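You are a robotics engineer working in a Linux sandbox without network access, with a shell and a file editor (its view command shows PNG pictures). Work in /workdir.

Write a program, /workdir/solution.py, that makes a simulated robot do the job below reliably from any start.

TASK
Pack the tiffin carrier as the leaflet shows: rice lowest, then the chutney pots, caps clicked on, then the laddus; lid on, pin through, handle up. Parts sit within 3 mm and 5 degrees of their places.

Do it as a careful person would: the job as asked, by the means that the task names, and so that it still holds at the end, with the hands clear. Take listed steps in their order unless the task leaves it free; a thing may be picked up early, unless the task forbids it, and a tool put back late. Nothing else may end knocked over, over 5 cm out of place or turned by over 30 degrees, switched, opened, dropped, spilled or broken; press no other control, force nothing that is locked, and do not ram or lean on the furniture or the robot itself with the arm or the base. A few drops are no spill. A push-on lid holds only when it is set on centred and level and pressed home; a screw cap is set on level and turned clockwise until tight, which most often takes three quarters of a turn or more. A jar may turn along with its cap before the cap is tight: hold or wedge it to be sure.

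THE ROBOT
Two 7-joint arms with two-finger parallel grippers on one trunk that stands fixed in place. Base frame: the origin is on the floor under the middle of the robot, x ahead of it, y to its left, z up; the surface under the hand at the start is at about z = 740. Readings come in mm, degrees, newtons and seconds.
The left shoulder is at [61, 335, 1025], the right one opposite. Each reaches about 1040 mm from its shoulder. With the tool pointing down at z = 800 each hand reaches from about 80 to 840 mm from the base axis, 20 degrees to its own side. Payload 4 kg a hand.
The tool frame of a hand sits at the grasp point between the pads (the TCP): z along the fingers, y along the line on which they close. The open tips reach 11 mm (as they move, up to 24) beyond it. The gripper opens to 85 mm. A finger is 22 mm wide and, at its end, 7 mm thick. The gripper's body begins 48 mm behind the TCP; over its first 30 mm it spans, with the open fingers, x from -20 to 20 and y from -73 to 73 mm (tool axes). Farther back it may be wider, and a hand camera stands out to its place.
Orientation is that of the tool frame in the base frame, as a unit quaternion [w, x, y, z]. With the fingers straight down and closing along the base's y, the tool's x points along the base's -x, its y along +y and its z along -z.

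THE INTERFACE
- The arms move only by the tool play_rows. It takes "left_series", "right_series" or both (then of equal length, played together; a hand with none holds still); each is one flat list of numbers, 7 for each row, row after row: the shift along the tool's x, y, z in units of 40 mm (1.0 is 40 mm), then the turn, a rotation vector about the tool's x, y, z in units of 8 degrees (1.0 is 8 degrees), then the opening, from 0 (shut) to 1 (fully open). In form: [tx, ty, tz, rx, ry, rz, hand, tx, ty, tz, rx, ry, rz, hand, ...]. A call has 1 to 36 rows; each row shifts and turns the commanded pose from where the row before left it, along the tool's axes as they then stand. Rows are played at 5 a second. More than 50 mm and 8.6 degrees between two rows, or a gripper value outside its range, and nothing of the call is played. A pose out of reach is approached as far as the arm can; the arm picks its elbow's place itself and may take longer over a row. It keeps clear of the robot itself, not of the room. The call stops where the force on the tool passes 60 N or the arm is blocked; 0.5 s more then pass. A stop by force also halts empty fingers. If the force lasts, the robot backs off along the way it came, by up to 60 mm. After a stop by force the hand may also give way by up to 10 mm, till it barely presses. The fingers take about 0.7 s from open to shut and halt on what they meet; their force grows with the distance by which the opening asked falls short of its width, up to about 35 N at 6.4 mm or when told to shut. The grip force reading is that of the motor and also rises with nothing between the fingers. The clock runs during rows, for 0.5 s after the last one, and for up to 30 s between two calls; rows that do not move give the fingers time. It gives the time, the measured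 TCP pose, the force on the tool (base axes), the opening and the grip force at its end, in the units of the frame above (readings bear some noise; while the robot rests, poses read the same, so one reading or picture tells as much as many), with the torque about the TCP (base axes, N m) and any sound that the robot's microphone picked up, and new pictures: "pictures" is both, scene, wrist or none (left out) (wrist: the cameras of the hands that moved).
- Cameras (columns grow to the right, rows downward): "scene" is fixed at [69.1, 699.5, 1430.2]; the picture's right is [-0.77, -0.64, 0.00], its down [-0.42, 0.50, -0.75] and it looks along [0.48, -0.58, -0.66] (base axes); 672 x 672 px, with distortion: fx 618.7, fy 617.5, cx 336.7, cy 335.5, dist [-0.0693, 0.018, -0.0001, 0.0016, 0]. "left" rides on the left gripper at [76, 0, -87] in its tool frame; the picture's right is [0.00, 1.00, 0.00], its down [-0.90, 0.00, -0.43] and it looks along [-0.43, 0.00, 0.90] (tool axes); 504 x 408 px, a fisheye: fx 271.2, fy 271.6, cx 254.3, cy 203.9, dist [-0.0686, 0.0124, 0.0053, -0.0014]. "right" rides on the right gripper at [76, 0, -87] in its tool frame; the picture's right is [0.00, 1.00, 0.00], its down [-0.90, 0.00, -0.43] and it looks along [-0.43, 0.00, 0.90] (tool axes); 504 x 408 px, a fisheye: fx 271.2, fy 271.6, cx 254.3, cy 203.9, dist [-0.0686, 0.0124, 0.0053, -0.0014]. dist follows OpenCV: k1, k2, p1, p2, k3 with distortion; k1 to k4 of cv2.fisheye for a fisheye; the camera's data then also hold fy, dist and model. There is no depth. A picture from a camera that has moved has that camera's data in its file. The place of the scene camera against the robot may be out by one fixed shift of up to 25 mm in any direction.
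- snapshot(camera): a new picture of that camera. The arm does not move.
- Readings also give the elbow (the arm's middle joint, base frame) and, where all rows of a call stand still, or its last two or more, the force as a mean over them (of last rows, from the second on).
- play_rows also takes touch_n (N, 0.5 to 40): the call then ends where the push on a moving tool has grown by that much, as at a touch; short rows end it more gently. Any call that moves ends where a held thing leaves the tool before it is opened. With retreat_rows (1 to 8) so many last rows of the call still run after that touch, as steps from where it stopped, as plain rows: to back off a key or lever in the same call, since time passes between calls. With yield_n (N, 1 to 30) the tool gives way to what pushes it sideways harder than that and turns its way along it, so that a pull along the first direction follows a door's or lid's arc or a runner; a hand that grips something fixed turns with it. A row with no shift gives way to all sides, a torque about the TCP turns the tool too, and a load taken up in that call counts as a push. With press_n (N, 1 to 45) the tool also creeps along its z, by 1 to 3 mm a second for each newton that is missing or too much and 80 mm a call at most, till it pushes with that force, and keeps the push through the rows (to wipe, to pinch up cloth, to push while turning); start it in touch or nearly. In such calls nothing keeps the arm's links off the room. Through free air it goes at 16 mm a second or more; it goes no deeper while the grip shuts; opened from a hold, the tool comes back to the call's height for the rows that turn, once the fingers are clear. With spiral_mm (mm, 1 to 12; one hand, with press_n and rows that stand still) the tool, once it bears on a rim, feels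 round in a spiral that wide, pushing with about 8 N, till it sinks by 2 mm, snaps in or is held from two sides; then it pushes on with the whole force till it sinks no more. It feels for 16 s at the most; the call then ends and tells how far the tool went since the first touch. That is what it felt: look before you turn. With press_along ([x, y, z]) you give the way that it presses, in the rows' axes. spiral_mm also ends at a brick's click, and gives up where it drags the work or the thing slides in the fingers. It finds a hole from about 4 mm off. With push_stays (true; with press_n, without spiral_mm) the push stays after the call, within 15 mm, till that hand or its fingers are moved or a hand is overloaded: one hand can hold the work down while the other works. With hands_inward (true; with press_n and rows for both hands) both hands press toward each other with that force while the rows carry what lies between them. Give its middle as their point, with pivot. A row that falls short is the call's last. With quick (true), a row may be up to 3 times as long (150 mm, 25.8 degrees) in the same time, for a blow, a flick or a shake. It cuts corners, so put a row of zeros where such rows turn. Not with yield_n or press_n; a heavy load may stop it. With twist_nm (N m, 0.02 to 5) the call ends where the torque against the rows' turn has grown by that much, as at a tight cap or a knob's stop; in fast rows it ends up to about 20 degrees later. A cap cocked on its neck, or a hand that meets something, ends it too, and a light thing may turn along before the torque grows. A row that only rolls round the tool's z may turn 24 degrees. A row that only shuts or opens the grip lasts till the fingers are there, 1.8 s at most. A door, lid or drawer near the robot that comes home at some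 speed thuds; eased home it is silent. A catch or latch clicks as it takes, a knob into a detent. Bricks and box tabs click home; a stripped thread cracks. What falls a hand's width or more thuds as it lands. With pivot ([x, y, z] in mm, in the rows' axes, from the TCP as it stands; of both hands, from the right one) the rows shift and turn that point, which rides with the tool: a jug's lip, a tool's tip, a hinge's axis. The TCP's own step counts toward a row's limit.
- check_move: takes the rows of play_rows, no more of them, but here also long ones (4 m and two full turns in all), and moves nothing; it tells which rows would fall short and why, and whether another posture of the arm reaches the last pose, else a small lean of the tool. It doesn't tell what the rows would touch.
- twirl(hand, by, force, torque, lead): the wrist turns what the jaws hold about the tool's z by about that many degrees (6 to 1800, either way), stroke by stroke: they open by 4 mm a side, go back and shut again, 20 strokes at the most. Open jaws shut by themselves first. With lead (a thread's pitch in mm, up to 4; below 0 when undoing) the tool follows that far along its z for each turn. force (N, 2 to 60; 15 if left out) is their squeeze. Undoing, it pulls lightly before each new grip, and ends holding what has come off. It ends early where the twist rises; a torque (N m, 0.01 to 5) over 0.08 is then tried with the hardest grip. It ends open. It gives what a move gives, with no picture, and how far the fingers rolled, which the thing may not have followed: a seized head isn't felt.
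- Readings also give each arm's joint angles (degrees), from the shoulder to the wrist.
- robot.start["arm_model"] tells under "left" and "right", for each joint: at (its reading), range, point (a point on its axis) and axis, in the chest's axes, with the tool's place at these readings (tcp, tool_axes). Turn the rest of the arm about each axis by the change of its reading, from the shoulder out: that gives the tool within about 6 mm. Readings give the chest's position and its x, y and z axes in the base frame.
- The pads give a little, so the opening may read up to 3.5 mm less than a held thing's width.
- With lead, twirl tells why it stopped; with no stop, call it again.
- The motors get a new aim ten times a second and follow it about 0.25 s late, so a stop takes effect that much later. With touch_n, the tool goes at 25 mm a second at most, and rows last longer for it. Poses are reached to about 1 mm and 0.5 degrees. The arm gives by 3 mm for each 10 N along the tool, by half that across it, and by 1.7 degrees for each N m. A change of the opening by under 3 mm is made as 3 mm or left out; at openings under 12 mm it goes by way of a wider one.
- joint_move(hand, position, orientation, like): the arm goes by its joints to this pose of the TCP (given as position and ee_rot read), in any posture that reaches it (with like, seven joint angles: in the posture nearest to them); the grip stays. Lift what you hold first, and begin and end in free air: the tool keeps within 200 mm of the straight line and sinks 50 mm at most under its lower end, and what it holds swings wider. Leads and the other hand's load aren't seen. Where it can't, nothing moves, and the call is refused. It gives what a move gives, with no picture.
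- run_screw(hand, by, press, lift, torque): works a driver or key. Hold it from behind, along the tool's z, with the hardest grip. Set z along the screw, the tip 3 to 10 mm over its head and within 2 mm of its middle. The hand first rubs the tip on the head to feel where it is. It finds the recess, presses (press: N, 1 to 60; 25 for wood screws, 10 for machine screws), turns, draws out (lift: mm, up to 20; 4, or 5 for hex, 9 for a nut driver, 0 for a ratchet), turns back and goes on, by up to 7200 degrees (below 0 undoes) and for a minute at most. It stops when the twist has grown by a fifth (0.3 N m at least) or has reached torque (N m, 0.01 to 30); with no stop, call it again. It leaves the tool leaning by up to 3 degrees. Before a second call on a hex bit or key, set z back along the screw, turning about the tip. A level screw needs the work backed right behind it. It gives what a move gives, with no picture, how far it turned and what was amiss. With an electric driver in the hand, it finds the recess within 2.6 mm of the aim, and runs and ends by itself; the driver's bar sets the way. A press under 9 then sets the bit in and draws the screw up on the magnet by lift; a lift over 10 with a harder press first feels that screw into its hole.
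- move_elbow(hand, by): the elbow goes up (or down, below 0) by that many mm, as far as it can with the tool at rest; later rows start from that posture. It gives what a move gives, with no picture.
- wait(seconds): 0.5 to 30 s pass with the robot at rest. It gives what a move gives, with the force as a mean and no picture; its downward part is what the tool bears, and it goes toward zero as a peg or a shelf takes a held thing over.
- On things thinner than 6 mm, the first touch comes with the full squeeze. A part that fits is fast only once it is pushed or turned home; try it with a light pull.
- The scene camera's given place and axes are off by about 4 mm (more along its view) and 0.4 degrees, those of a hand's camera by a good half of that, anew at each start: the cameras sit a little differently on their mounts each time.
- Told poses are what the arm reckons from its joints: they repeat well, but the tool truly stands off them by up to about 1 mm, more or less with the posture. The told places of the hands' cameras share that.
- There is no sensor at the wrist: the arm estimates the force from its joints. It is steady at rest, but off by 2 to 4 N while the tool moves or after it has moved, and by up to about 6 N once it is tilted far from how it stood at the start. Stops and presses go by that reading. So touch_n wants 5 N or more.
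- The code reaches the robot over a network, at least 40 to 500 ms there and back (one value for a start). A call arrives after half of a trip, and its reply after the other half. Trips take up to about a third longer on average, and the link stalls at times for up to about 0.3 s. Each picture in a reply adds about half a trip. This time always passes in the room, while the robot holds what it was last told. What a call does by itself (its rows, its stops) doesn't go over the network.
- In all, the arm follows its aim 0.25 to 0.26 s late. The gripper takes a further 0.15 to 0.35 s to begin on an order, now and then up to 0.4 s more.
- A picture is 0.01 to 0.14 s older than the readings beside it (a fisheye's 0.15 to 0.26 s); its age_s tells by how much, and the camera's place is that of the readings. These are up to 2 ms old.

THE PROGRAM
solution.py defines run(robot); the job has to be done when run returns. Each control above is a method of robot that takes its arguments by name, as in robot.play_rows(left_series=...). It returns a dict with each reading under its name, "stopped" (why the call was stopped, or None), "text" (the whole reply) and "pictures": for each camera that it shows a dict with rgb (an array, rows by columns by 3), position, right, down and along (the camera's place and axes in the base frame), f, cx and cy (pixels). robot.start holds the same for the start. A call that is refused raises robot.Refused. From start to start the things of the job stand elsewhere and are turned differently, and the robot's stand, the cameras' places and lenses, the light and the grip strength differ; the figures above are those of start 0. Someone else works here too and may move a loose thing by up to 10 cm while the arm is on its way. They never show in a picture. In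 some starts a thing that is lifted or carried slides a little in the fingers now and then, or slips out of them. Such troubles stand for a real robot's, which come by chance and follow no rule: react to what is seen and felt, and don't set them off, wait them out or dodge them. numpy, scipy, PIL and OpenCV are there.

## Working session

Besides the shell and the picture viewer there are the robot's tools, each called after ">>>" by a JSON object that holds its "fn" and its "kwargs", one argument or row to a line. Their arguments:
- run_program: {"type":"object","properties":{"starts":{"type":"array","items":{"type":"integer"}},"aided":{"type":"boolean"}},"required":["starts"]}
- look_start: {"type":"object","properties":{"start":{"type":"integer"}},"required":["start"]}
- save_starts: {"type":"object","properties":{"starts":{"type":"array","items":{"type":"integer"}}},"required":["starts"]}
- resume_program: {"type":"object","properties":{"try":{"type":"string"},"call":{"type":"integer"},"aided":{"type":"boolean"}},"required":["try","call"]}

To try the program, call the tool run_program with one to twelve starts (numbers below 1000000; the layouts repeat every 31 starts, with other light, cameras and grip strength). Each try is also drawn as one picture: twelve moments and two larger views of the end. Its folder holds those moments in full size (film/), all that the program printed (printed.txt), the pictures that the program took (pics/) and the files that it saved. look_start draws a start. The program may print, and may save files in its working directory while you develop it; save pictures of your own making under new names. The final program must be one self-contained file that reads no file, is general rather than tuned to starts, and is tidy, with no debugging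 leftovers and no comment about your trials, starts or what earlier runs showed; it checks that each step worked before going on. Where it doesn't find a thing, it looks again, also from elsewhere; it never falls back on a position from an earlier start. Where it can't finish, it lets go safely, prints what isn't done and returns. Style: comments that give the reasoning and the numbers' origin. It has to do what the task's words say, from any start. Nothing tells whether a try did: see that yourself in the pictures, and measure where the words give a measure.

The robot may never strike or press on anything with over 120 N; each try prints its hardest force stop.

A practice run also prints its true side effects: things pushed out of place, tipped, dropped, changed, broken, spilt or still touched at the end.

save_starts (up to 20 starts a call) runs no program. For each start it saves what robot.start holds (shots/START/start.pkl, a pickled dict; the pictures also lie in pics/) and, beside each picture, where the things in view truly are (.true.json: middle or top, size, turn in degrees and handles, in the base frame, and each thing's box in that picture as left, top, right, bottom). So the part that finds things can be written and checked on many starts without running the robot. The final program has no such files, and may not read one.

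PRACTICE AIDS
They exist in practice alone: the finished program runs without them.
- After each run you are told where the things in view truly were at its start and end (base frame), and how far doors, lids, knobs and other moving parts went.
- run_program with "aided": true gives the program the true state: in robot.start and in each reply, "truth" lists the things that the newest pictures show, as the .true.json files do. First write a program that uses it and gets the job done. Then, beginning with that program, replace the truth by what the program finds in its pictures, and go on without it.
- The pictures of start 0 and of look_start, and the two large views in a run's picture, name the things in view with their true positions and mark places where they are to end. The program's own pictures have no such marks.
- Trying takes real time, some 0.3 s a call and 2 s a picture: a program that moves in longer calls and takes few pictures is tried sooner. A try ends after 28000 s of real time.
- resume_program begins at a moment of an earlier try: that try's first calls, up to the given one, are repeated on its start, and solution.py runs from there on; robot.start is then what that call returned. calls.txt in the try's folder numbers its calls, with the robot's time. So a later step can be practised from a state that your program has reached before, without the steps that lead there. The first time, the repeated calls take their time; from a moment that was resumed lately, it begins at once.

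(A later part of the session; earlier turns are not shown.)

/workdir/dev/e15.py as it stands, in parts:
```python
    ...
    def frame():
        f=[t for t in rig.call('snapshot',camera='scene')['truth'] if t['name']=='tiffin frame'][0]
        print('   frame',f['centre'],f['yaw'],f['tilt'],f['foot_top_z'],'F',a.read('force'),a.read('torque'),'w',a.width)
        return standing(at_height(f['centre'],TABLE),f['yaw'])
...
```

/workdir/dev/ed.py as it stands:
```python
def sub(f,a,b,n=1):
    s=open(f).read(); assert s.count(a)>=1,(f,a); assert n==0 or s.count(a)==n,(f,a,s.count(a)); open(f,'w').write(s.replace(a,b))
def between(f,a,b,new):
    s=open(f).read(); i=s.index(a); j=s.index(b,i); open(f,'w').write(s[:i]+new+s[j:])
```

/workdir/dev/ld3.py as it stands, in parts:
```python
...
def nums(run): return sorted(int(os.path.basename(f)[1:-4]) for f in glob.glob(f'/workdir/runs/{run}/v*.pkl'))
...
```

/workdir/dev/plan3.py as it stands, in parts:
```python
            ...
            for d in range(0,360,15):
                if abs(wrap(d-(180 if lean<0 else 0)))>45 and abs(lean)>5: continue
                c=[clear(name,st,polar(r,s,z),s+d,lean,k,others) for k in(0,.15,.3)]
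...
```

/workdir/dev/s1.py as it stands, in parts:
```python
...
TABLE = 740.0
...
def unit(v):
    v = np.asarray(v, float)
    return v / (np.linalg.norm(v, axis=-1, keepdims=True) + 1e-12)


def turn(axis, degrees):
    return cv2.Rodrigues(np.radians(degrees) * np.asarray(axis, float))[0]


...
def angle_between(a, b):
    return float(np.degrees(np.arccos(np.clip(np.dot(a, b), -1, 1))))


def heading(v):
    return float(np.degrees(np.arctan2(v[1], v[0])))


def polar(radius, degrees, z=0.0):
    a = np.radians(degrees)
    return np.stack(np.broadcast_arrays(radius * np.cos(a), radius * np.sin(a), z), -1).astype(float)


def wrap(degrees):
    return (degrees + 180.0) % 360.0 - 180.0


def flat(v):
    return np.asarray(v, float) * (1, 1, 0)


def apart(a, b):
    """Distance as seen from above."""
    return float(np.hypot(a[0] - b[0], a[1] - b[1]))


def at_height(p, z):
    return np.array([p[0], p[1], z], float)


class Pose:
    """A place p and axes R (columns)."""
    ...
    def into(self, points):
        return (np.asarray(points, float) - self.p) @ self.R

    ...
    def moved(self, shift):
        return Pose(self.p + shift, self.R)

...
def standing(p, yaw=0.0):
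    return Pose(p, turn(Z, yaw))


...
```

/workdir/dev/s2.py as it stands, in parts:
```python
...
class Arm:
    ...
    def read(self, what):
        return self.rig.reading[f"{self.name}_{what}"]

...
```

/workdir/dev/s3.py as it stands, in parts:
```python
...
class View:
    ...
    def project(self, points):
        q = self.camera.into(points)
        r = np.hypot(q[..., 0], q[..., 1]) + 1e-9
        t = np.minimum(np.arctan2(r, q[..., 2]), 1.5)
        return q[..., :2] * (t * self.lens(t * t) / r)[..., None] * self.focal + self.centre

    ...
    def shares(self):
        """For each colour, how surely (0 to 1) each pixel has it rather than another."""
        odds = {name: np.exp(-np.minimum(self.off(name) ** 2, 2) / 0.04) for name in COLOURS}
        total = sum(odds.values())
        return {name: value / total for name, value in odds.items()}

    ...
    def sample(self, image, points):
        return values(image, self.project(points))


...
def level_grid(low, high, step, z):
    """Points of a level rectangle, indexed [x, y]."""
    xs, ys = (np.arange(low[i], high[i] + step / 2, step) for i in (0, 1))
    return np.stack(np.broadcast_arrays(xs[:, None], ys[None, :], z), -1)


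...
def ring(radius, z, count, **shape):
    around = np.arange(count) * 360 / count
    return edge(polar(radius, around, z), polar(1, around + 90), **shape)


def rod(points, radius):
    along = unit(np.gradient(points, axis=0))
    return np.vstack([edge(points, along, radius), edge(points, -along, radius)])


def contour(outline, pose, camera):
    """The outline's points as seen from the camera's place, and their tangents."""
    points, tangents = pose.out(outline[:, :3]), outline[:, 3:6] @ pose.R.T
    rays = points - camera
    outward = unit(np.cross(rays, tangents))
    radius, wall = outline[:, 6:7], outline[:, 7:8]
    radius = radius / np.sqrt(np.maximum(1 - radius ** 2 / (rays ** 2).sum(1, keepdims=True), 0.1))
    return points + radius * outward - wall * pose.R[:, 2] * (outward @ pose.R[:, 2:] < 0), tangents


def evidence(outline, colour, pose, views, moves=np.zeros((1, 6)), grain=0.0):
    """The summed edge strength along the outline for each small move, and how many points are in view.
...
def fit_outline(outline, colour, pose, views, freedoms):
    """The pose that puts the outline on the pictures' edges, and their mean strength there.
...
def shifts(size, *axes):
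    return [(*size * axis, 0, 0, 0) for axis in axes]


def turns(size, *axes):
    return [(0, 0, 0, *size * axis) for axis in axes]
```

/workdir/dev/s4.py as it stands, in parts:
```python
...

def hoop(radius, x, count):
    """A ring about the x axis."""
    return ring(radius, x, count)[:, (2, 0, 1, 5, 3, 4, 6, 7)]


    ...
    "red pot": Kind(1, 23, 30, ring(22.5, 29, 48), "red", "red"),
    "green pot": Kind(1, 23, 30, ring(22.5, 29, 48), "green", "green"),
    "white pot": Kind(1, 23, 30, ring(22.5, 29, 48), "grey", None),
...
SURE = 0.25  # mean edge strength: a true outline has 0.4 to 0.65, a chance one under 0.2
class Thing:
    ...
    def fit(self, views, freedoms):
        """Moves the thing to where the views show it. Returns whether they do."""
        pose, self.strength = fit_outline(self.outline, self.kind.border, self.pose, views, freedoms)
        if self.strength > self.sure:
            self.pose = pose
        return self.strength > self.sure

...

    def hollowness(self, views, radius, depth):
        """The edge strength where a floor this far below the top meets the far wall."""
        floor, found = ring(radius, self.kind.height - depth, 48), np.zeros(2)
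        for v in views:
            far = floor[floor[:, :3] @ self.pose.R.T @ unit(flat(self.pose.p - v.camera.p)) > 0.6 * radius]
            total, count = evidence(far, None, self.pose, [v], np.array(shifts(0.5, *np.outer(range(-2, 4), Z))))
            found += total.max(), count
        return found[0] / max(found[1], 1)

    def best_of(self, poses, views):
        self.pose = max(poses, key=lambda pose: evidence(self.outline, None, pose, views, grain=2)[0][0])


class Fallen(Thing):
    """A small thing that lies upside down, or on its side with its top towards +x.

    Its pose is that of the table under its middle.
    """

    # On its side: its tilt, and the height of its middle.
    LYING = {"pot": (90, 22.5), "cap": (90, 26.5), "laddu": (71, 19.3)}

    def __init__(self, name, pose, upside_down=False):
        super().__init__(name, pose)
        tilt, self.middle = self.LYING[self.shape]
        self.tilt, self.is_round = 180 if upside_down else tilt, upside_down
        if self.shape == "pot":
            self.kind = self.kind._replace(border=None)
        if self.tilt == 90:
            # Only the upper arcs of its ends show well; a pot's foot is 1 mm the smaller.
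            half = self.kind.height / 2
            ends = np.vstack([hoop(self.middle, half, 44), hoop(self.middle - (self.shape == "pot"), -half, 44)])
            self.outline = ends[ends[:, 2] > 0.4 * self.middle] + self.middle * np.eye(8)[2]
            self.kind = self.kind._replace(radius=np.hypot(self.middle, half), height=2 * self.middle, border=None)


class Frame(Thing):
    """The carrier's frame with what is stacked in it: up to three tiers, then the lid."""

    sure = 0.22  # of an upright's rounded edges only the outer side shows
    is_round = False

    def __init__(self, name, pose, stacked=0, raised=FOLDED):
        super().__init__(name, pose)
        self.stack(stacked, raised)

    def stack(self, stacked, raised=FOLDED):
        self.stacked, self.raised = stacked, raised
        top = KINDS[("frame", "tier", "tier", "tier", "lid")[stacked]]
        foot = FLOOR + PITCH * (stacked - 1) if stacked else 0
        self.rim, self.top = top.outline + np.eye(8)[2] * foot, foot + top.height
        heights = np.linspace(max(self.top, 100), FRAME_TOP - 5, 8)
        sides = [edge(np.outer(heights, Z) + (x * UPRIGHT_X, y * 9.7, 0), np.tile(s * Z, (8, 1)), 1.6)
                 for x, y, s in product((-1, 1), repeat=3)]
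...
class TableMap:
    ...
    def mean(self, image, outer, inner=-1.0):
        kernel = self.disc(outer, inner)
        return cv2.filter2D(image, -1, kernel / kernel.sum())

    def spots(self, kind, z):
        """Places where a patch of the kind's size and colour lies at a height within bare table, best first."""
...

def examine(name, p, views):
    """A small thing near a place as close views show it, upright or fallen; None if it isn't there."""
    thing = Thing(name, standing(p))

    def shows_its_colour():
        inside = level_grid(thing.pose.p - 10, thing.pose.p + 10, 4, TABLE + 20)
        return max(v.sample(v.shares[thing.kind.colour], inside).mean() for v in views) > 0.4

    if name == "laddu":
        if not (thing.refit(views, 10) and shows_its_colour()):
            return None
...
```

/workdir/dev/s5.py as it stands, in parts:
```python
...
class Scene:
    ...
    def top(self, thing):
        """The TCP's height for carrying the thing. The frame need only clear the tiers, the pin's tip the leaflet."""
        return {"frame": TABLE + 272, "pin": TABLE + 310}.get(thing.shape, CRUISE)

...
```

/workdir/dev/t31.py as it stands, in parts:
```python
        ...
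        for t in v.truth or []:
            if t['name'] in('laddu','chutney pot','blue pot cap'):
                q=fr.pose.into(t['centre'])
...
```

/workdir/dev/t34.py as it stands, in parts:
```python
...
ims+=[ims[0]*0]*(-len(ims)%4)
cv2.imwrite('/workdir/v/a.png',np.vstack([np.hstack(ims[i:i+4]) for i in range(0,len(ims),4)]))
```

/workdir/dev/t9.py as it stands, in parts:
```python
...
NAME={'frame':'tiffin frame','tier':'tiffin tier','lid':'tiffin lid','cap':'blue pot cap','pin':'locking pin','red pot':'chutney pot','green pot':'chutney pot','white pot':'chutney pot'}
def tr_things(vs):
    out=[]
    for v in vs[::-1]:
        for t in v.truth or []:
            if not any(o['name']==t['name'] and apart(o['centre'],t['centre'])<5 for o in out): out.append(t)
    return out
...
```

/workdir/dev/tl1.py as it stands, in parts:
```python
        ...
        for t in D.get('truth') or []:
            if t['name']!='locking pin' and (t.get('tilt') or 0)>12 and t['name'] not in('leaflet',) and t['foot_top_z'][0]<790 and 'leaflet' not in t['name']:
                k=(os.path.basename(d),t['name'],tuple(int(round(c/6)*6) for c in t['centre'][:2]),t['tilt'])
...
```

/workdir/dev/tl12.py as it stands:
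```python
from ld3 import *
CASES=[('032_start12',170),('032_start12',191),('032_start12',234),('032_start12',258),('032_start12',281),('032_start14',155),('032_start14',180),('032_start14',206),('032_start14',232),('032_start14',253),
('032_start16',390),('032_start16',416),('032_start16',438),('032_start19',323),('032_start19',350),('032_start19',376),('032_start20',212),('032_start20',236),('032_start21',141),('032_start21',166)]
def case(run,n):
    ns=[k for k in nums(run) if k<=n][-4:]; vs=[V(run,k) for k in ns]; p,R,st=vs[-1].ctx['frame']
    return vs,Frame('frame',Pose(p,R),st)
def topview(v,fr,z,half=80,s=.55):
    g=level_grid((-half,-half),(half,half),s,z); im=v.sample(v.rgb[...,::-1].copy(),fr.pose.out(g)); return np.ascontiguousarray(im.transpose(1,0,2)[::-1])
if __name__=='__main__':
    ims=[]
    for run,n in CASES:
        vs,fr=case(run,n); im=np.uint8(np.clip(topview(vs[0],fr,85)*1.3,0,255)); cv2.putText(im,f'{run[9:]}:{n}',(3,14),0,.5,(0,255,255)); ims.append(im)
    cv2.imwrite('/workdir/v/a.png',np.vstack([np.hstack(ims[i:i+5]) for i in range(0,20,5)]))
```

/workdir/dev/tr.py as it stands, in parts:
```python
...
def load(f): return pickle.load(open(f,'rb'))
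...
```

```bash
cd /workdir/dev; mkdir -p bak33; cp s?.py dbg.py bak33/; cat > p9.py <<'E'
from ed import *
sub('s3.py','''    return points + radius * outward - wall * pose.R[:, 2] * (outward @ pose.R[:, 2:] < 0), tangents''',
'''    up = pose.R[:, 2:]
    return points + radius * outward - wall * up.T * ((outward @ up < 0) == (rays @ up < 0)), tangents''')
between('s4.py','    def hollowness(self','    def best_of','')
between('s4.py','class Fallen(Thing):','class Frame(Thing):','''class Fallen(Thing):
    """A small thing that is tipped or lies in the frame. Its pose is that of its middle, its z towards its top."""

    is_round = False
    SIZES = {"pot": (22.5, 15), "cap": (26.5, 5.5), "laddu": (19.3, 22.3)}  # radius, and middle over foot
    LADDU_TILTS = (0, 71, 135)  # it rests on its cup's foot, on the cup's side, or on ball and rim

    def __init__(self, name, pose):
        super().__init__(name, pose)
        self.radius, self.half = radius, half = self.SIZES[self.shape]
        if self.shape == "laddu":
            self.outline = np.vstack([ring(0, 0, 24), hoop(0, 0, 24)]) + np.eye(8)[6] * (radius + 0.5)
        else:
            self.outline = np.vstack([ring(radius, half - 0.5, 48, wall=2 * half - 1), ring(radius, half - 0.5, 24),
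                                      rod(np.outer(np.linspace(-0.8, 0.8, int(half / 2)) * half, Z), radius)])
        self.kind = self.kind._replace(radius=np.linalg.norm(self.underside(), axis=1).max(),
                                       border="blue" if self.shape == "cap" else None)

    @staticmethod
    def axes(yaw, tilt):
        return turn(Z, yaw) @ turn(Y, tilt)

    @property
    def tilt(self):
        return angle_between(self.pose.R[:, 2], Z)

    @property
    def yaw(self):
        return heading(self.pose.R[:, 1]) - 90

    def height(self, tilt):
        """How high its middle is when it rests at this tilt."""
        cos, sin, _ = np.abs(polar(1, tilt))
        if self.shape == "laddu":
            return self.half if tilt < 35 else self.radius
        return self.half * cos + self.radius * sin

    def at(self, p, yaw):
        return Pose(at_height(p, TABLE + self.height(self.tilt)), self.axes(yaw, self.tilt))

    def posts(self):
        return np.array([(*self.pose.p + self.height(self.tilt) * Z, self.kind.radius)])

    def underside(self):
        if self.shape == "laddu":
            return np.array([(0, 0, 0, self.radius + 1.5)])
        return np.array([(*p, 0) for z in (-1, 1) for p in polar(self.radius, np.arange(0, 360, 15), z * self.half)])

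    def search(self, spots, views):
        """Finds the pose, from spots on which it may rest. Returns whether the views show it."""
        ways = [(0, 0)] + [(yaw, tilt) for tilt, step in ((22, 45), (45, 30), (68, 24), (90, 20))
                           for yaw in range(0, 360, step) if self.shape != "laddu"]
        moves, rough = np.hstack([spots - spots[0], 0 * spots]), []
        for yaw, tilt in ways:
            pose = Pose(spots[0] + self.height(tilt) * Z, self.axes(yaw, tilt))
            total, _ = evidence(self.outline, self.kind.border, pose, views, moves, grain=2)
            rough.append((total.max(), pose.moved(moves[total.argmax(), :3])))
        freedoms = shifts(5, X, Y, Z) + turns(12, X, Y) * (self.shape != "laddu")
        fits = [fit_outline(self.outline, self.kind.border, pose, views, freedoms)
                for _, pose in sorted(rough, key=lambda r: -r[0])[:5]]
        pose, self.strength = max(fits, key=lambda fit: fit[1])
        if self.shape == "laddu":
            ways = product(range(0, 360, 10), self.LADDU_TILTS)
        else:
            ways = [(heading(top), angle_between(top, Z)) for top in np.outer((1, -1), pose.R[:, 2])]
        self.pose = max((Pose(pose.p, self.axes(*way)) for way in ways), key=partial(self.looks_right, views))
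        return self.strength > SURE

    def looks_right(self, views, pose):
        """A measure of how well the views show its top where the pose has it."""
        if self.shape == "laddu":  # the ball is orange above its middle, the cup white below it
            normals = Fallen.GLOBE
            points, total = pose.p + 18 * normals, 0
            for v in views:
                facing = ((unit(v.camera.p - points) * normals).sum(1) - 0.3).clip(0) * v.sample(v.shown, points)
                total += facing @ ((v.sample(v.tones, points)[:, 1] < -0.5) == (normals @ pose.R[:, 2] > 0))
            return total
        # In a pot's top and a cap's foot there is a floor, 9 mm in, whose far edge is seen.
        end, total = -1 if self.shape == "cap" else 1, 0
        floor, disc = ring(self.radius - 1.5, end * (self.half - 9.2), 48), polar(12, np.arange(0, 360, 30), self.half - 4)
        self.dbg=np.zeros(4)
        for v in views:
            side = unit(pose.into(v.camera.p))
            if end * side[2] > 0.2:
                far = floor[floor[:, :3] @ unit(flat(side)) < -0.6 * self.radius]
                t,c = evidence(far, None, pose, [v], np.array(shifts(0.5, *np.outer(range(-2, 3), pose.R[:, 2]))))
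                self.dbg+=(t.max(),c,v.sample(v.shares[self.kind.colour],pose.out(disc)).mean(),1)
        return self.dbg[0]/max(self.dbg[1],1)

    GLOBE = np.vstack([polar(np.sqrt(1 - z * z), np.arange(0, 360, 10), z) for z in np.arange(-0.3, 1, 0.1)])


''')
E
python p9.py; cat > t36.py <<'E'
from tl12 import *
import sys
def groups(run):
    G=[]; last=None
    for n in nums(run):
        D=pickle.load(open(f'/workdir/runs/{run}/v{n:03d}.pkl','rb'))
        if 'close_views' not in D['ctx']['who'] or 'survey' in D['ctx']['who'] or (D['ctx']['done']==0 and n<60): last=None; continue
        p=D['p']+110*D['R'][:,2]
        if last is None or apart(p,last)>6: G.append([])
        G[-1].append(n); last=p
    return G
def table_cases():
    if os.path.exists('tcases.pkl'): return pickle.load(open('tcases.pkl','rb'))
    C=[]
    for run in('028_start1','028_start7','029_start7','029_start9','029_start33','030_start9','033_start0','033_start2','033_start7','031_start13','031_start15'):
        for g in groups(run):
            vs=[V(run,n) for n in g]; p=at_height(vs[0].tool.out(110*Z),TABLE)
            t=min(tr_things(vs),key=lambda t:apart(t['centre'],p),default=None)
            if t is None or apart(t['centre'],p)>25: name=None
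            else: name={'lad':'laddu','blu':'cap','chu':'white pot'}.get(t['name'][:3])
            C.append((run,g,p,name,t))
    pickle.dump(C,open('tcases.pkl','wb')); return C
if __name__=='__main__':
  out=[]; cnt=Counter()
  for run,g,p,name,t in table_cases():
    if not name: continue
    cnt[name,round(t['tilt']/20)]+=1
    if cnt[name,round(t['tilt']/20)]>7: continue
    vs=[V(run,n) for n in g]; t0=time.time()
    f=Fallen(name,standing(p)); ok=f.search(level_grid(p-12,p+12,4,TABLE).reshape(-1,3),vs)
    s=f"{name[-3:]} t{t['tilt']:3} {run[1:]}:{g[-1]} n{len(g)} s{f.strength:.2f} tilt{f.tilt:.0f} yaw{f.yaw:.0f} e{f.pose.p-t['centre']}"
    if name!='laddu':
        for R in(np.eye(3),turn(Y,180)): f.looks_right(vs,Pose(f.pose.p,f.pose.R@R)); s+=f" h{f.dbg[0]/max(f.dbg[1],1):.2f}/{f.dbg[3]:.0f}"
    out.append(s+f" {time.time()-t0:.0f}s")
  print('\n'.join(sorted(out)))
E
python t36.py
```

```text
cap t  0 29_start33:141 n3 s0.61 tilt178 yaw-230 e[ 0.2 -0.5  1.4] h0.15/3 h0.00/0 2s
cap t  0 29_start33:98 n3 s0.61 tilt179 yaw14 e[0.2 0.1 1.5] h0.13/3 h0.00/0 2s
cap t  0 29_start7:103 n3 s0.59 tilt174 yaw-206 e[ 0.6 -0.3  1.7] h0.16/3 h0.00/0 2s
cap t  0 29_start7:118 n3 s0.56 tilt173 yaw31 e[ 0.2 -0.2  2. ] h0.13/3 h0.00/0 2s
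cap t  0 29_start9:100 n3 s0.62 tilt178 yaw-123 e[ 0.6 -0.6  1.3] h0.19/3 h0.00/0 2s
cap t  0 29_start9:143 n3 s0.63 tilt178 yaw-45 e[-0.5 -0.8  0.7] h0.06/3 h0.00/0 2s
cap t  0 29_start9:404 n3 s0.63 tilt179 yaw77 e[-0.5 -1.   1.3] h0.15/3 h0.00/0 2s
cap t 90 29_start33:133 n3 s0.52 tilt92 yaw37 e[-0.7  0.5  0.8] h0.37/2 h0.02/1 2s
cap t 90 29_start9:134 n3 s0.27 tilt47 yaw-94 e[-1.6 -4.  -0.5] h0.00/0 h-0.01/3 2s
cap t180 30_start9:179 n3 s0.61 tilt176 yaw-207 e[ 0.7 -0.6  2.6] h0.38/3 h0.00/0 2s
cap t180 33_start0:356 n3 s0.60 tilt178 yaw-229 e[ 0.  -0.7  2.5] h0.29/3 h0.00/0 2s
cap t180 33_start0:413 n3 s0.60 tilt177 yaw-248 e[ 0.2 -1.   2.6] h0.30/3 h0.00/0 2s
cap t180 33_start0:484 n3 s0.61 tilt174 yaw-249 e[-0.1 -0.7  2.6] h0.39/3 h0.00/0 2s
cap t180 33_start0:541 n3 s0.59 tilt175 yaw-249 e[-0.4 -0.5  2.4] h0.43/3 h0.00/0 2s
cap t180 33_start0:592 n3 s0.60 tilt174 yaw-243 e[ 0.4 -0.8  2.6] h0.38/3 h0.00/0 2s
cap t180 33_start0:665 n3 s0.58 tilt175 yaw-260 e[ 0.5 -1.   2.3] h0.33/3 h0.00/0 2s
ddu t  0 29_start33:203 n3 s0.53 tilt0 yaw0 e[-0.1 -0.  -0.3] 0s
ddu t  0 29_start7:201 n3 s0.48 tilt0 yaw0 e[ 1.   1.1 -1.3] 0s
ddu t  0 29_start7:61 n1 s0.51 tilt0 yaw0 e[ 0.4 -0.3 -0.4] 0s
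ddu t  0 29_start9:227 n3 s0.51 tilt0 yaw0 e[ 0.6  0.1 -1.3] 0s
ddu t  0 29_start9:371 n3 s0.51 tilt0 yaw0 e[ 0.5 -1.1 -2.9] 0s
ddu t  0 29_start9:471 n3 s0.51 tilt0 yaw0 e[ 0.7 -0.1 -1.2] 0s
ddu t  0 29_start9:61 n1 s0.51 tilt0 yaw0 e[-0.7 -2.  -1.3] 0s
ddu t 71 29_start33:236 n3 s0.47 tilt71 yaw70 e[-1.1 -1.4 -0.2] 0s
ddu t 71 29_start33:91 n3 s0.44 tilt71 yaw-240 e[ 1.3 -0.8  0.6] 0s
ddu t 71 29_start7:238 n3 s0.43 tilt71 yaw-70 e[-0.9  2.9  0.4] 0s
ddu t 71 29_start7:96 n3 s0.43 tilt71 yaw70 e[-0.8 -3.3  0.9] 0s
ddu t 71 29_start9:259 n3 s0.47 tilt71 yaw70 e[-0.4 -2.4 -0.2] 0s
ddu t 71 29_start9:93 n3 s0.40 tilt71 yaw-220 e[ 1.7 -2.3  0.9] 0s
ddu t 71 33_start2:1136 n3 s0.44 tilt71 yaw-50 e[-3.9  2.2  0.5] 0s
ddu t135 33_start2:1042 n3 s0.44 tilt135 yaw-250 e[-1.5 -2.9  3.6] 0s
ddu t135 33_start2:1143 n3 s0.45 tilt135 yaw-250 e[-1.3 -2.6  3.9] 0s
ddu t135 33_start2:701 n3 s0.44 tilt135 yaw-250 e[-1.3 -3.5  4.1] 0s
ddu t135 33_start2:760 n3 s0.43 tilt135 yaw-250 e[-1.3 -3.1  3.5] 0s
ddu t135 33_start2:841 n3 s0.43 tilt135 yaw-250 e[-1.  -3.5  4.1] 0s
ddu t135 33_start2:900 n3 s0.43 tilt135 yaw-250 e[-1.1 -3.3  4.3] 0s
ddu t135 33_start2:958 n3 s0.43 tilt135 yaw-250 e[-1.  -3.6  4. ] 0s
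pot t  0 29_start33:162 n3 s0.39 tilt1 yaw-16 e[-0.6  0.4  0.7] h0.25/3 h0.00/0 2s
pot t  0 29_start7:156 n3 s0.37 tilt0 yaw-45 e[ 0.9 -0.6  1.1] h0.13/3 h0.00/0 2s
pot t  0 29_start7:243 n2 s0.47 tilt2 yaw-90 e[ 0.4  0.2 -1.3] h0.40/2 h0.00/0 1s
pot t  0 29_start7:456 n3 s0.47 tilt3 yaw-61 e[ 0.8 -0.3 -0.4] h0.19/3 h0.00/0 2s
pot t  0 29_start9:184 n3 s0.41 tilt1 yaw-50 e[ 0.4 -0.5  0.6] h0.17/3 h0.00/0 2s
pot t  0 29_start9:269 n3 s0.45 tilt4 yaw-9 e[-0.2 -0.4 -0.5] h0.21/3 h0.00/0 2s
pot t  0 29_start9:440 n3 s0.42 tilt1 yaw26 e[-0.1 -0.6  0.7] h0.20/3 h0.00/0 2s
pot t 88 28_start1:85 n3 s0.25 tilt91 yaw-120 e[ 0.4  1.2 -0.5] h0.45/1 h0.33/1 3s
pot t 88 28_start7:88 n3 s0.22 tilt92 yaw-140 e[ 1.7 -0.3 -0.8] h0.34/1 h0.20/1 2s
pot t 88 29_start33:196 n3 s0.16 tilt93 yaw-200 e[ 1.3 -0.1 -1.5] h0.20/1 h0.10/2 2s
pot t 88 29_start7:191 n3 s0.25 tilt93 yaw-39 e[-0.6 -0.1 -1.9] h0.32/1 h0.00/0 2s
pot t 88 29_start9:220 n3 s0.15 tilt19 yaw-36 e[-0.8  1.6 -6.9] h0.03/3 h0.00/0 2s
pot t180 29_start33:289 n3 s0.41 tilt179 yaw-243 e[ 0.5  0.7 -3.7] h0.00/0 h-0.01/3 2s
pot t180 29_start9:312 n3 s0.44 tilt1 yaw53 e[-0.2 -0.3 -3.7] h0.00/3 h0.00/0 2s
```

```bash
cd /workdir/dev; cat > t37.py <<'E'
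from t36 import *
rows=[]
for run,g,p,name,t in table_cases():
    if name and 60<t['tilt']<100 and name!='laddu':
        ims=[]
        for n in (g*3)[:3]:
            v=V(run,n); u=np.int32(v.project(np.array(t['centre'])))
            im=cv2.resize(cv2.getRectSubPix(v.rgb[...,::-1].copy(),(90,90),(float(u[0]),float(u[1]))),None,fx=2.4,fy=2.4,interpolation=cv2.INTER_CUBIC); cv2.putText(im,f'{run[1:]}:{n}',(3,14),0,.5,(0,255,255)); ims.append(im)
        rows.append(np.hstack(ims))
rows+=[rows[0]*0]*(len(rows)%2)
cv2.imwrite('/workdir/v/a.png',np.vstack([np.hstack(rows[i:i+2]) for i in range(0,len(rows),2)]))
E
python t37.py
```

```text
(no output)
```

View /workdir/v/a.png

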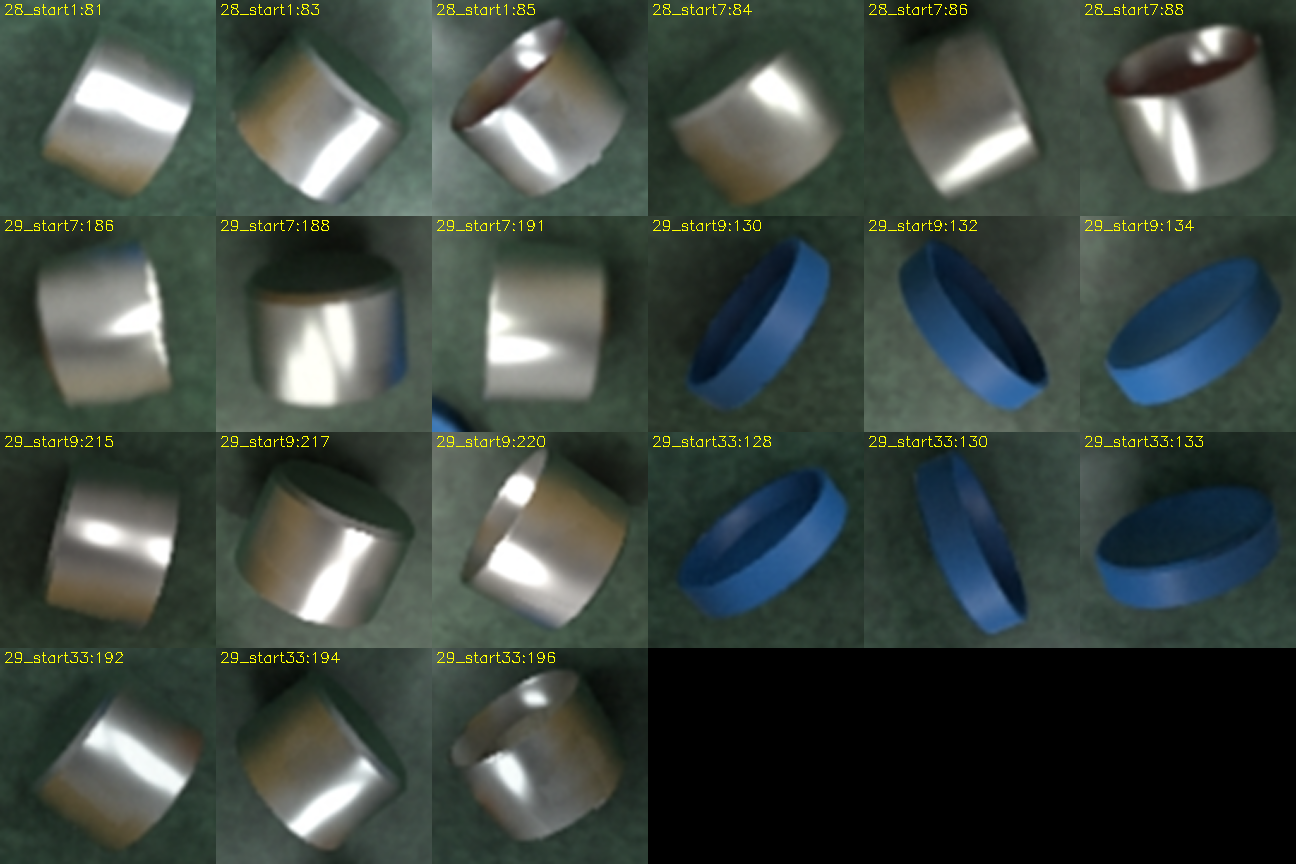

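```bash
cd /workdir/dev; cp bak33/s3.py s3.py; cat > p10.py <<'E'
from ed import *
between('s4.py','class Fallen(Thing):','class Frame(Thing):','''class Fallen(Thing):
    """A small thing that is tipped, or that lies in the frame.

    Its pose is that of its middle; its top is tilted towards its yaw.
    """

    is_round = False
    # Radius, the middle's height over the foot, and the tilts at which it comes to rest on the table.
    SHAPES = {"pot": (22.5, 15, (0, 90, 180)), "cap": (26.5, 5.5, (0, 90, 180)), "laddu": (19.3, 22.3, (0, 71, 135))}

    def __init__(self, name, p, yaw=0.0, tilt=0.0):
        super().__init__(name, Pose(p, turn(Z, yaw) @ turn(Y, tilt)))
        self.tilt, (self.radius, self.half, self.rests) = tilt, self.SHAPES[self.shape]
        cos, sin, _ = polar(1, tilt)
        if self.shape == "laddu":
            self.middle = self.half if tilt == 0 else self.radius  # its height as it rests
            self.outline = np.vstack([ring(0, 0, 24, rounding=19.8), hoop(0, 0, 24, rounding=19.8)])
        else:
            # Of its two rims, only an end that faces up and the arcs on top show well.
            self.middle = self.half * abs(cos) + self.radius * sin
            rims = np.vstack([ring(self.radius, self.half - 0.5, 48), ring(self.radius - 0.5, 0.5 - self.half, 48)])
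            self.outline = rims[(rims[:, 2] * cos > self.half / 2) | (rims[:, 0] * sin < -0.4 * self.radius)]
        self.kind = self.kind._replace(radius=np.linalg.norm(self.underside(), axis=1).max(), border=None)

    @property
    def yaw(self):
        return heading(self.pose.R[:, 1]) - 90

    def at(self, p, yaw):
        return Pose(at_height(p, TABLE + self.middle), turn(Z, yaw) @ turn(Y, self.tilt))

    def posts(self):
        return np.array([(*self.pose.p + self.middle * Z, self.kind.radius)])

    def underside(self):
        if self.shape == "laddu":
            return np.array([(0, 0, 0, 21)])
        return np.array([(*p, 0) for z in (-1, 1) for p in polar(self.radius, np.arange(0, 360, 15), z * self.half)])

    def tint(self, views, colour, points):
        """How much of a colour the views show at points in its own axes."""
        return np.mean([v.sample(v.shares[colour], self.pose.out(points)) for v in views] or 0)

    def credit(self, views):
        """A measure of how well the views show its top to be where its pose has it."""
        sides = {v: unit(self.pose.into(v.camera.p)) for v in views}
        if self.shape == "laddu":  # the ball is orange above its middle, the cup white below it
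            globe = np.vstack([polar(np.sqrt(1 - z * z), np.arange(0, 360, 10), z) for z in np.arange(-0.95, 1, 0.1)])
            points = self.pose.out(18 * globe)
            return sum((globe @ side - 0.3).clip(0) * v.sample(v.shown, points)
                       @ ((v.sample(v.tones, points)[:, 1] < -0.5) == (globe[:, 2] > 0)) for v, side in sides.items())
        if self.shape == "pot" and 60 < self.tilt < 120:  # its foot mirrors the table
            return self.tint([v for v in views if sides[v][2] < -0.2], "table", polar(12, range(0, 360, 30), -15)) \\
                - self.tint([v for v in views if sides[v][2] > 0.2], "table", polar(12, range(0, 360, 30), 15))
        # In a pot's top and in a cap's foot, a floor's far edge shows 9 mm in. Its
        # strength is over 0.12 and 0.5; from the other end it is under 0.05 and 0.2.
        end, doubt = (-1, 0.33) if self.shape == "cap" else (1, 0.08)
        floor, found = ring(self.radius - 1.5, end * (self.half - 9.3), 48), np.zeros(2)
        for v in (v for v in views if end * sides[v][2] > 0.2):
            total, count = evidence(floor[floor[:, :3] @ unit(flat(sides[v])) < -0.6 * self.radius], None, self.pose,
                                    [v], np.array(shifts(0.5 * end, *np.outer(range(-2, 4), self.pose.R[:, 2]))))
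            found += total.max(), count
        return (found[0] - doubt * found[1]) / max(found[1], 1)


def examine(name, spots, views):
    """A small thing, however it lies, that close views show on one of the spots; or None."""
    is_ball, rough = name == "laddu", []
    ways = [(yaw, tilt) for tilt, step in ((0, 360), (22, 45), (45, 30), (68, 24), (90, 15)) for yaw in range(0, 360, step)]
    for way in ways[:1] if is_ball else ways:
        thing = Fallen(name, spots[0], *way)
        total, count = evidence(thing.outline, None, thing.pose.moved(thing.middle * Z), views,
                                np.hstack([spots - spots[0], 0 * spots]), grain=2)
        thing.pose.p = spots[total.argmax()] + thing.middle * Z
        rough.append((total.max() / max(count, 1), thing))
    things = [thing for _, thing in sorted(rough, key=lambda r: -r[0])[:6]
              if thing.fit(views, shifts(5, X, Y, Z) + turns(12, X, Y) * (not is_ball))]
    things = [t for t in things if name != "cap" or t.tint(views, "blue", polar(3, range(0, 360, 90))) > 0.3]
    if not things:
        return None
    best = max(things, key=lambda t: t.strength)
    ways = product(range(0, 360, 10), best.rests) if is_ball else \\
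        [(heading(top), angle_between(top, Z)) for top in np.outer((1, -1), best.pose.R[:, 2])]
    things = []
    for yaw, tilt in ways:
        thing = Fallen(name, best.pose.p, yaw, min(best.rests, key=lambda rest: abs(rest - tilt)))
        if abs(thing.tilt - tilt) < 10 and best.pose.p[2] - thing.middle < TABLE + 6:
            thing.pose = thing.at(best.pose.p, yaw)
        else:
            thing = Fallen(name, best.pose.p, yaw, tilt)
        thing.strength=best.strength
        things.append(thing)
    thing = max(things, key=lambda t: t.credit(views))
    thing.cr=[round(float(t.credit(views)),2) for t in things[:2]]
    return thing


''')
s=open('s4.py').read(); i=s.rindex('\n\ndef examine(name, p, views)'); open('s4.py','w').write(s[:i])
sub('s4.py','''def hoop(radius, x, count):
    """A ring about the x axis."""
    return ring(radius, x, count)''','''def hoop(radius, x, count, **shape):
    """A ring about the x axis."""
    return ring(radius, x, count, **shape)''')
between('t36.py',"    f=Fallen(name","    out.append",'''    f=examine(name,level_grid(p-12,p+12,4,TABLE).reshape(-1,3),vs)
    s=f"{name[-3:]} t{t['tilt']:3} {run[1:]}:{g[-1]} n{len(g)} "+(f"s{f.strength:.2f} tilt{f.tilt:.0f} yaw{wrap(f.yaw):.0f} e{f.pose.p-t['centre']} {f.cr if name!='laddu' else ''}" if f else 'NONE')
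''')
sub('t36.py','>7: continue','>5: continue')
E
python p10.py; python t36.py; cat > t38.py <<'E'
from tl12 import *
WHAT=['green pot','red pot','white pot','cap','cap','green pot','red pot','white pot','cap','cap','cap','cap','cap','cap','cap','cap','laddu','laddu']
def setup(i):
    run,n=CASES[i]; vs,fr=case(run,n); name=WHAT[i]; T=[]
    for t in tr_things(vs):
        if t['name'] in('laddu','chutney pot','blue pot cap') and apart(t['centre'],fr.pose.p)<90: T.append(t)
    prev=[t for t in tr_things(case(*CASES[i-1])[0])] if i and CASES[i-1][0]==run else None
    same=[t for t in T if t['name']==NAME.get(name,name)]
    new=max(same,key=lambda t:min([np.linalg.norm(np.subtract(t['centre'],o['centre'])) for o in prev or [] if o['name']==t['name']]+[99])) if prev else same[0]
    if i==4: new=min(same,key=lambda t:np.linalg.norm(fr.pose.into(t['centre'])-(32,15,101)))
    return vs,fr,name,new,[t for t in T if t is not new]
def spots_in(fr,floor,others,name):
    g=np.vstack([level_grid((-60,-60),(60,60),4,floor+h).reshape(-1,3) for h in range(0,33,8)]); g=fr.pose.out(g[np.hypot(g[:,0],g[:,1])<58])
    for t in others:
        if t['name']==NAME.get(name,name): g=g[(np.linalg.norm(g[:,:2]-t['centre'][:2],axis=1)>20)|(g[:,2]>t['foot_top_z'][1]-3)]
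    return g
if __name__=='__main__':
  for i in range(18):
    vs,fr,name,new,others=setup(i); t0=time.time()
    f=examine(name,spots_in(fr,59,others,name),vs)
    print(CASES[i][0][9:],CASES[i][1],name,'t',new['tilt'],f and f"s{f.strength:.2f} tilt{f.tilt:.0f} e{f.pose.p-new['centre']}",f'{time.time()-t0:.0f}s')
E
python t38.py
```

```text
cap t  0 29_start7:103 n3 s0.48 tilt0 yaw133 e[-0.1  0.   0.5] [0.0, -0.18] 2s
cap t  0 29_start7:118 n3 s0.48 tilt0 yaw148 e[0.1 0.3 0.5] [0.0, -0.19] 2s
cap t  0 29_start9:100 n3 s0.52 tilt0 yaw109 e[ 0.2 -0.3  0.5] [0.0, -0.16] 2s
cap t  0 29_start9:143 n3 s0.53 tilt0 yaw77 e[-0.4 -1.1  0.5] [0.0, -0.27] 2s
cap t  0 29_start9:404 n3 s0.53 tilt0 yaw120 e[-0.4 -0.6  0.5] [0.0, -0.19] 2s
cap t 90 29_start33:133 n3 s0.41 tilt90 yaw35 e[-0.7 -0.5 -0.5] [-0.3, 0.01] 1s
cap t 90 29_start9:134 n3 s0.41 tilt90 yaw71 e[-0.2 -0.4 -0.5] [0.05, -0.21] 1s
cap t180 30_start9:179 n3 s0.56 tilt180 yaw-22 e[ 1.1 -0.5  0.5] [0.0, 0.2] 2s
cap t180 33_start0:356 n3 s0.54 tilt180 yaw5 e[ 0.7 -0.8  0.5] [0.0, 0.15] 2s
cap t180 33_start0:413 n3 s0.53 tilt180 yaw-13 e[ 1.2 -0.3  0.5] [0.0, 0.05] 2s
cap t180 33_start0:484 n3 s0.53 tilt180 yaw-11 e[ 0.6 -0.3  0.5] [0.0, 0.1] 2s
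cap t180 33_start0:541 n3 s0.53 tilt180 yaw1 e[0.6 0.1 0.5] [0.0, 0.1] 2s
ddu t  0 29_start7:201 n3 s0.48 tilt0 yaw0 e[1.  1.1 3.3]  0s
ddu t  0 29_start7:61 n1 s0.51 tilt0 yaw30 e[ 0.4 -0.3  3.3]  0s
ddu t  0 29_start9:227 n3 s0.51 tilt0 yaw30 e[0.6 0.1 3.3]  0s
ddu t  0 29_start9:371 n3 s0.51 tilt0 yaw130 e[ 0.5 -1.1  3.3]  0s
ddu t  0 29_start9:61 n1 s0.51 tilt0 yaw0 e[-0.7 -2.   3.3]  0s
ddu t 71 29_start33:91 n3 s0.44 tilt71 yaw130 e[ 1.3 -0.8  0.3]  0s
ddu t 71 29_start7:238 n3 s0.43 tilt71 yaw-70 e[-0.9  2.9  0.3]  0s
ddu t 71 29_start7:96 n3 s0.43 tilt71 yaw70 e[-0.8 -3.3  0.3]  0s
ddu t 71 29_start9:259 n3 s0.47 tilt71 yaw70 e[-0.4 -2.4  0.3]  0s
ddu t 71 29_start9:93 n3 s0.40 tilt71 yaw140 e[ 1.7 -2.3  0.3]  0s
ddu t135 33_start2:701 n3 s0.44 tilt135 yaw100 e[-1.3 -3.5  1.3]  0s
ddu t135 33_start2:760 n3 s0.43 tilt135 yaw100 e[-1.3 -3.1  1.3]  0s
ddu t135 33_start2:841 n3 s0.43 tilt135 yaw100 e[-1.  -3.5  1.3]  0s
ddu t135 33_start2:900 n3 s0.43 tilt135 yaw100 e[-1.1 -3.3  1.3]  0s
ddu t135 33_start2:958 n3 s0.43 tilt135 yaw100 e[-1.  -3.6  1.3]  0s
pot t  0 29_start7:156 n3 s0.47 tilt0 yaw-8 e[ 0.6 -0.6  0. ] [0.05, 0.0] 2s
pot t  0 29_start7:243 n2 s0.57 tilt0 yaw101 e[ 0.6 -0.6  0. ] [0.32, 0.0] 1s
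pot t  0 29_start7:456 n3 s0.56 tilt0 yaw51 e[ 1. -1.  0.] [0.13, 0.0] 2s
pot t  0 29_start9:184 n3 s0.54 tilt0 yaw28 e[ 0.4 -0.6  0. ] [0.1, 0.0] 2s
pot t  0 29_start9:269 n3 s0.62 tilt0 yaw38 e[ 0.2 -0.9  0. ] [0.22, 0.0] 2s
pot t 88 28_start1:85 n3 s0.32 tilt90 yaw60 e[ 1.   1.8 -0.5] [-0.59, 0.59] 1s
pot t 88 28_start7:88 n3 s0.31 tilt90 yaw30 e[ 1.2  1.  -0.5] [-0.7, 0.7] 1s
pot t 88 29_start33:196 n3 NONE 2s
pot t 88 29_start7:191 n3 s0.36 tilt90 yaw144 e[ 0.   0.3 -0.5] [0.86, -0.86] 1s
pot t 88 29_start9:220 n3 NONE 2s
pot t180 29_start33:289 n3 s0.51 tilt180 yaw-85 e[ 0.5 -0.2  0. ] [-0.07, 0.0] 2s
pot t180 29_start9:312 n3 s0.55 tilt180 yaw-77 e[-0.1 -0.9  0. ] [-0.06, 0.0] 2s
12 170 green pot t 0 s0.49 tilt9 e[-0.5 -0.5 -1.1] 4s
12 191 red pot t 88 s0.35 tilt105 e[-20.1  -6.5  -1. ] 3s
12 234 white pot t 88 s0.34 tilt84 e[-67.7  -4.5   3.3] 3s
12 258 cap t 13 s0.55 tilt16 e[0.6 1.8 0.3] 4s
12 281 cap t 4 s0.47 tilt6 e[-0.1  0.8 -1.6] 3s
14 155 green pot t 0 s0.56 tilt3 e[ 0.2  0.3 -1.4] 4s
14 180 red pot t 48 s0.43 tilt84 e[-1.8 16.3  3.5] 3s
14 206 white pot t 6 s0.48 tilt7 e[-1.1  0.4  0.8] 3s
14 232 cap t 0 s0.49 tilt2 e[-0.4 -0.5 -3.9] 4s
14 253 cap t 91 s0.44 tilt72 e[ 9.6  5.4 -0.9] 3s
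16 390 cap t 24 s0.53 tilt13 e[ 1.9  1.5 -5. ] 4s
16 416 cap t 0 s0.54 tilt2 e[ 0.6  0.4 -4.2] 4s
16 438 cap t 101 s0.52 tilt8 e[ 1.6 40.9  3.3] 3s
19 323 cap t 23 s0.48 tilt15 e[ 1.2  1.9 -5.4] 5s
19 350 cap t 0 s0.55 tilt1 e[-0.3  0.8 -4.6] 4s
19 376 cap t 0 s0.46 tilt9 e[-0.6 -0.8 -4. ] 4s
20 212 laddu t 0 s0.50 tilt0 e[-0.9  1.6 -3.9] 0s
20 236 laddu t 0 s0.55 tilt0 e[-0.  -0.1 -3.9] 0s
```

```bash
cd /workdir/dev; cat > t39.py <<'E'
import t38,t36,sys
from t38 import *
G=Fallen.__init__.__globals__
def contour2(outline, pose, camera):
    points, tangents = pose.out(outline[:, :3]), outline[:, 3:6] @ pose.R.T
    rays = points - camera
    outward = unit(np.cross(rays, tangents))
    radius, wall = outline[:, 6:7], outline[:, 7:8]
    radius = radius / np.sqrt(np.maximum(1 - radius ** 2 / (rays ** 2).sum(1, keepdims=True), 0.1))
    up = pose.R[:, 2:]
    return points + radius * outward - wall * up.T * ((outward @ up < 0) == (rays @ up < 0)), tangents
G['contour']=contour2
M={}
fi=Fallen.__init__
def init(self,*a):
    fi(self,*a); r,h=self.radius,self.half; self.sure=0.1
    sides=rod(np.outer(np.linspace(-0.8, 0.8, int(h*.7))*h, Z), r)
    sil=ring(r,h-.5,48,wall=2*h-1)
    self.outline=np.vstack([{'a':self.outline,'r':sides if 30<self.tilt<150 else sides[:0],'s':sil}[c] for c in M['o']])
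Fallen.__init__=init
ev=G['evidence']
def ev2(outline,colour,pose,views,*a,**k):
    if M['b']=='n' or len(outline)<25: return ev(outline,colour,pose,views,*a,**k)
    if M['b']=='b': return ev(outline,'blue',pose,views,*a,**k)
    t,c=ev(outline,None,pose,views,*a,**k); return (t+ev(outline,'blue',pose,views,*a,**k)[0])/2,c
G['evidence']=ev2
shape=sys.argv[1]
data=[]
for i in ({'pot':[1,2,6,7,0],'cap':[3,8,9,10,11,12,13]}[shape]):
    vs,fr,name,new,others=setup(i); data.append((vs,name,spots_in(fr,59,others,name),new))
for run,g,p,name,t in t36.table_cases():
    if name and name.endswith(shape) and 60<t['tilt']<100: data.append(([V(run,n) for n in g],name,level_grid(p-12,p+12,4,TABLE).reshape(-1,3),t))
print([d[3]['tilt'] for d in data])
for o,b in {'pot':[('a','n'),('ar','n'),('ars','n')],'cap':[('a','m'),('sr','b'),('ars','m'),('ars','b')]}[shape]:
    M.update(o=o,b=b); s=''
    for vs,name,spots,t in data:
        f=examine(name,spots,vs); e=f and f.pose.p-t['centre']
        s+=f" | {f.strength:.2f} t{f.tilt:.0f} {np.hypot(*e[:2]):.0f},{e[2]:.0f}" if f else ' | none'
    print(o,b,s)
E
(python t39.py pot > o1.txt 2>&1 & python t39.py cap > o2.txt 2>&1; wait); cat o1.txt o2.txt
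```

```text
[88, 88, 48, 6, 0, 88, 88, 88, 88, 88]
a n  | 0.35 t105 21,-1 | 0.34 t84 68,3 | 0.43 t84 16,3 | 0.48 t7 1,1 | 0.49 t9 1,-1 | 0.32 t90 2,-0 | 0.31 t90 2,-0 | 0.36 t90 0,-0 | 0.18 t161 2,-7 | 0.20 t154 4,-3
ar n  | 0.38 t23 85,10 | 0.37 t23 46,11 | 0.51 t47 2,-2 | 0.48 t7 1,1 | 0.49 t9 1,-1 | 0.30 t90 2,-0 | 0.29 t90 3,-0 | 0.34 t90 0,-0 | 0.26 t90 1,-0 | 0.25 t90 1,-0
ars n  | 0.34 t6 83,10 | 0.31 t4 46,11 | 0.37 t48 1,0 | 0.44 t4 1,0 | 0.46 t0 2,-2 | 0.28 t90 1,-0 | 0.27 t90 2,-0 | 0.29 t90 0,-0 | 0.24 t90 0,-0 | 0.25 t90 1,-0
[13, 0, 91, 24, 0, 101, 23, 90, 90]
a m  | 0.53 t11 2,1 | 0.54 t0 1,-3 | 0.48 t168 48,-19 | 0.57 t12 2,-3 | 0.51 t4 1,-2 | 0.46 t8 41,3 | 0.55 t171 2,-2 | 0.31 t90 2,-0 | 0.31 t90 2,-0
sr b  | 0.57 t18 2,3 | 0.61 t21 1,4 | 0.55 t8 48,-18 | 0.66 t25 1,1 | 0.55 t17 1,3 | 0.45 t27 41,9 | 0.66 t21 1,1 | 0.47 t90 1,-0 | 0.38 t90 1,-0
ars m  | 0.53 t169 2,1 | 0.53 t9 1,-1 | 0.48 t169 48,-19 | 0.57 t12 1,-2 | 0.52 t7 1,-1 | 0.46 t2 41,3 | 0.55 t169 1,-2 | 0.38 t90 1,-0 | 0.30 t90 1,-0
ars b  | 0.53 t170 2,2 | 0.60 t174 1,1 | 0.55 t170 48,-19 | 0.63 t169 1,-1 | 0.53 t173 1,3 | 0.43 t171 41,6 | 0.63 t168 2,-1 | 0.40 t90 1,-0 | 0.32 t90 1,-0
```

```bash
cd /workdir/dev; sed -i "s/axis=1)>20)/axis=1)>31)/" t38.py; sed -i "s/{'pot':\[('a','n'),('ar','n'),('ars','n')\],'cap':\[('a','m'),('sr','b'),('ars','m'),('ars','b')\]}/{'pot':[('ar','n'),('ars','n')],'cap':[('ar','n'),('sr','b'),('ars','m')]}/" t39.py; (python t39.py pot > o1.txt 2>&1 & python t39.py cap > o2.txt 2>&1; wait); cat o1.txt o2.txt
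```

```text
[88, 88, 48, 6, 0, 88, 88, 88, 88, 88]
ar n  | 0.38 t23 85,10 | 0.37 t23 46,11 | 0.51 t47 2,-2 | 0.48 t6 1,1 | 0.49 t9 1,-1 | 0.30 t90 2,-0 | 0.29 t90 3,-0 | 0.34 t90 0,-0 | 0.26 t90 1,-0 | 0.25 t90 1,-0
ars n  | 0.34 t6 83,10 | 0.31 t4 46,11 | 0.37 t48 1,0 | 0.44 t5 1,1 | 0.46 t0 2,-2 | 0.28 t90 1,-0 | 0.27 t90 2,-0 | 0.29 t90 0,-0 | 0.24 t90 0,-0 | 0.25 t90 1,-0
[13, 0, 91, 24, 0, 101, 23, 90, 90]
ar n  | 0.55 t16 2,0 | 0.49 t2 1,-4 | 0.43 t17 48,-17 | 0.53 t13 2,-5 | 0.54 t2 1,-4 | 0.52 t8 41,3 | 0.48 t15 2,-5 | 0.41 t90 1,-0 | 0.41 t90 1,-0
sr b  | 0.57 t18 2,3 | 0.61 t21 1,4 | 0.55 t8 48,-18 | 0.66 t25 1,1 | 0.55 t17 1,3 | 0.45 t27 41,9 | 0.66 t21 1,1 | 0.47 t90 1,-0 | 0.38 t90 1,-0
ars m  | 0.53 t169 2,1 | 0.53 t9 1,-1 | 0.48 t169 48,-19 | 0.57 t12 1,-2 | 0.52 t7 1,-1 | 0.46 t2 41,3 | 0.55 t169 1,-2 | 0.38 t90 1,-0 | 0.30 t90 1,-0
```

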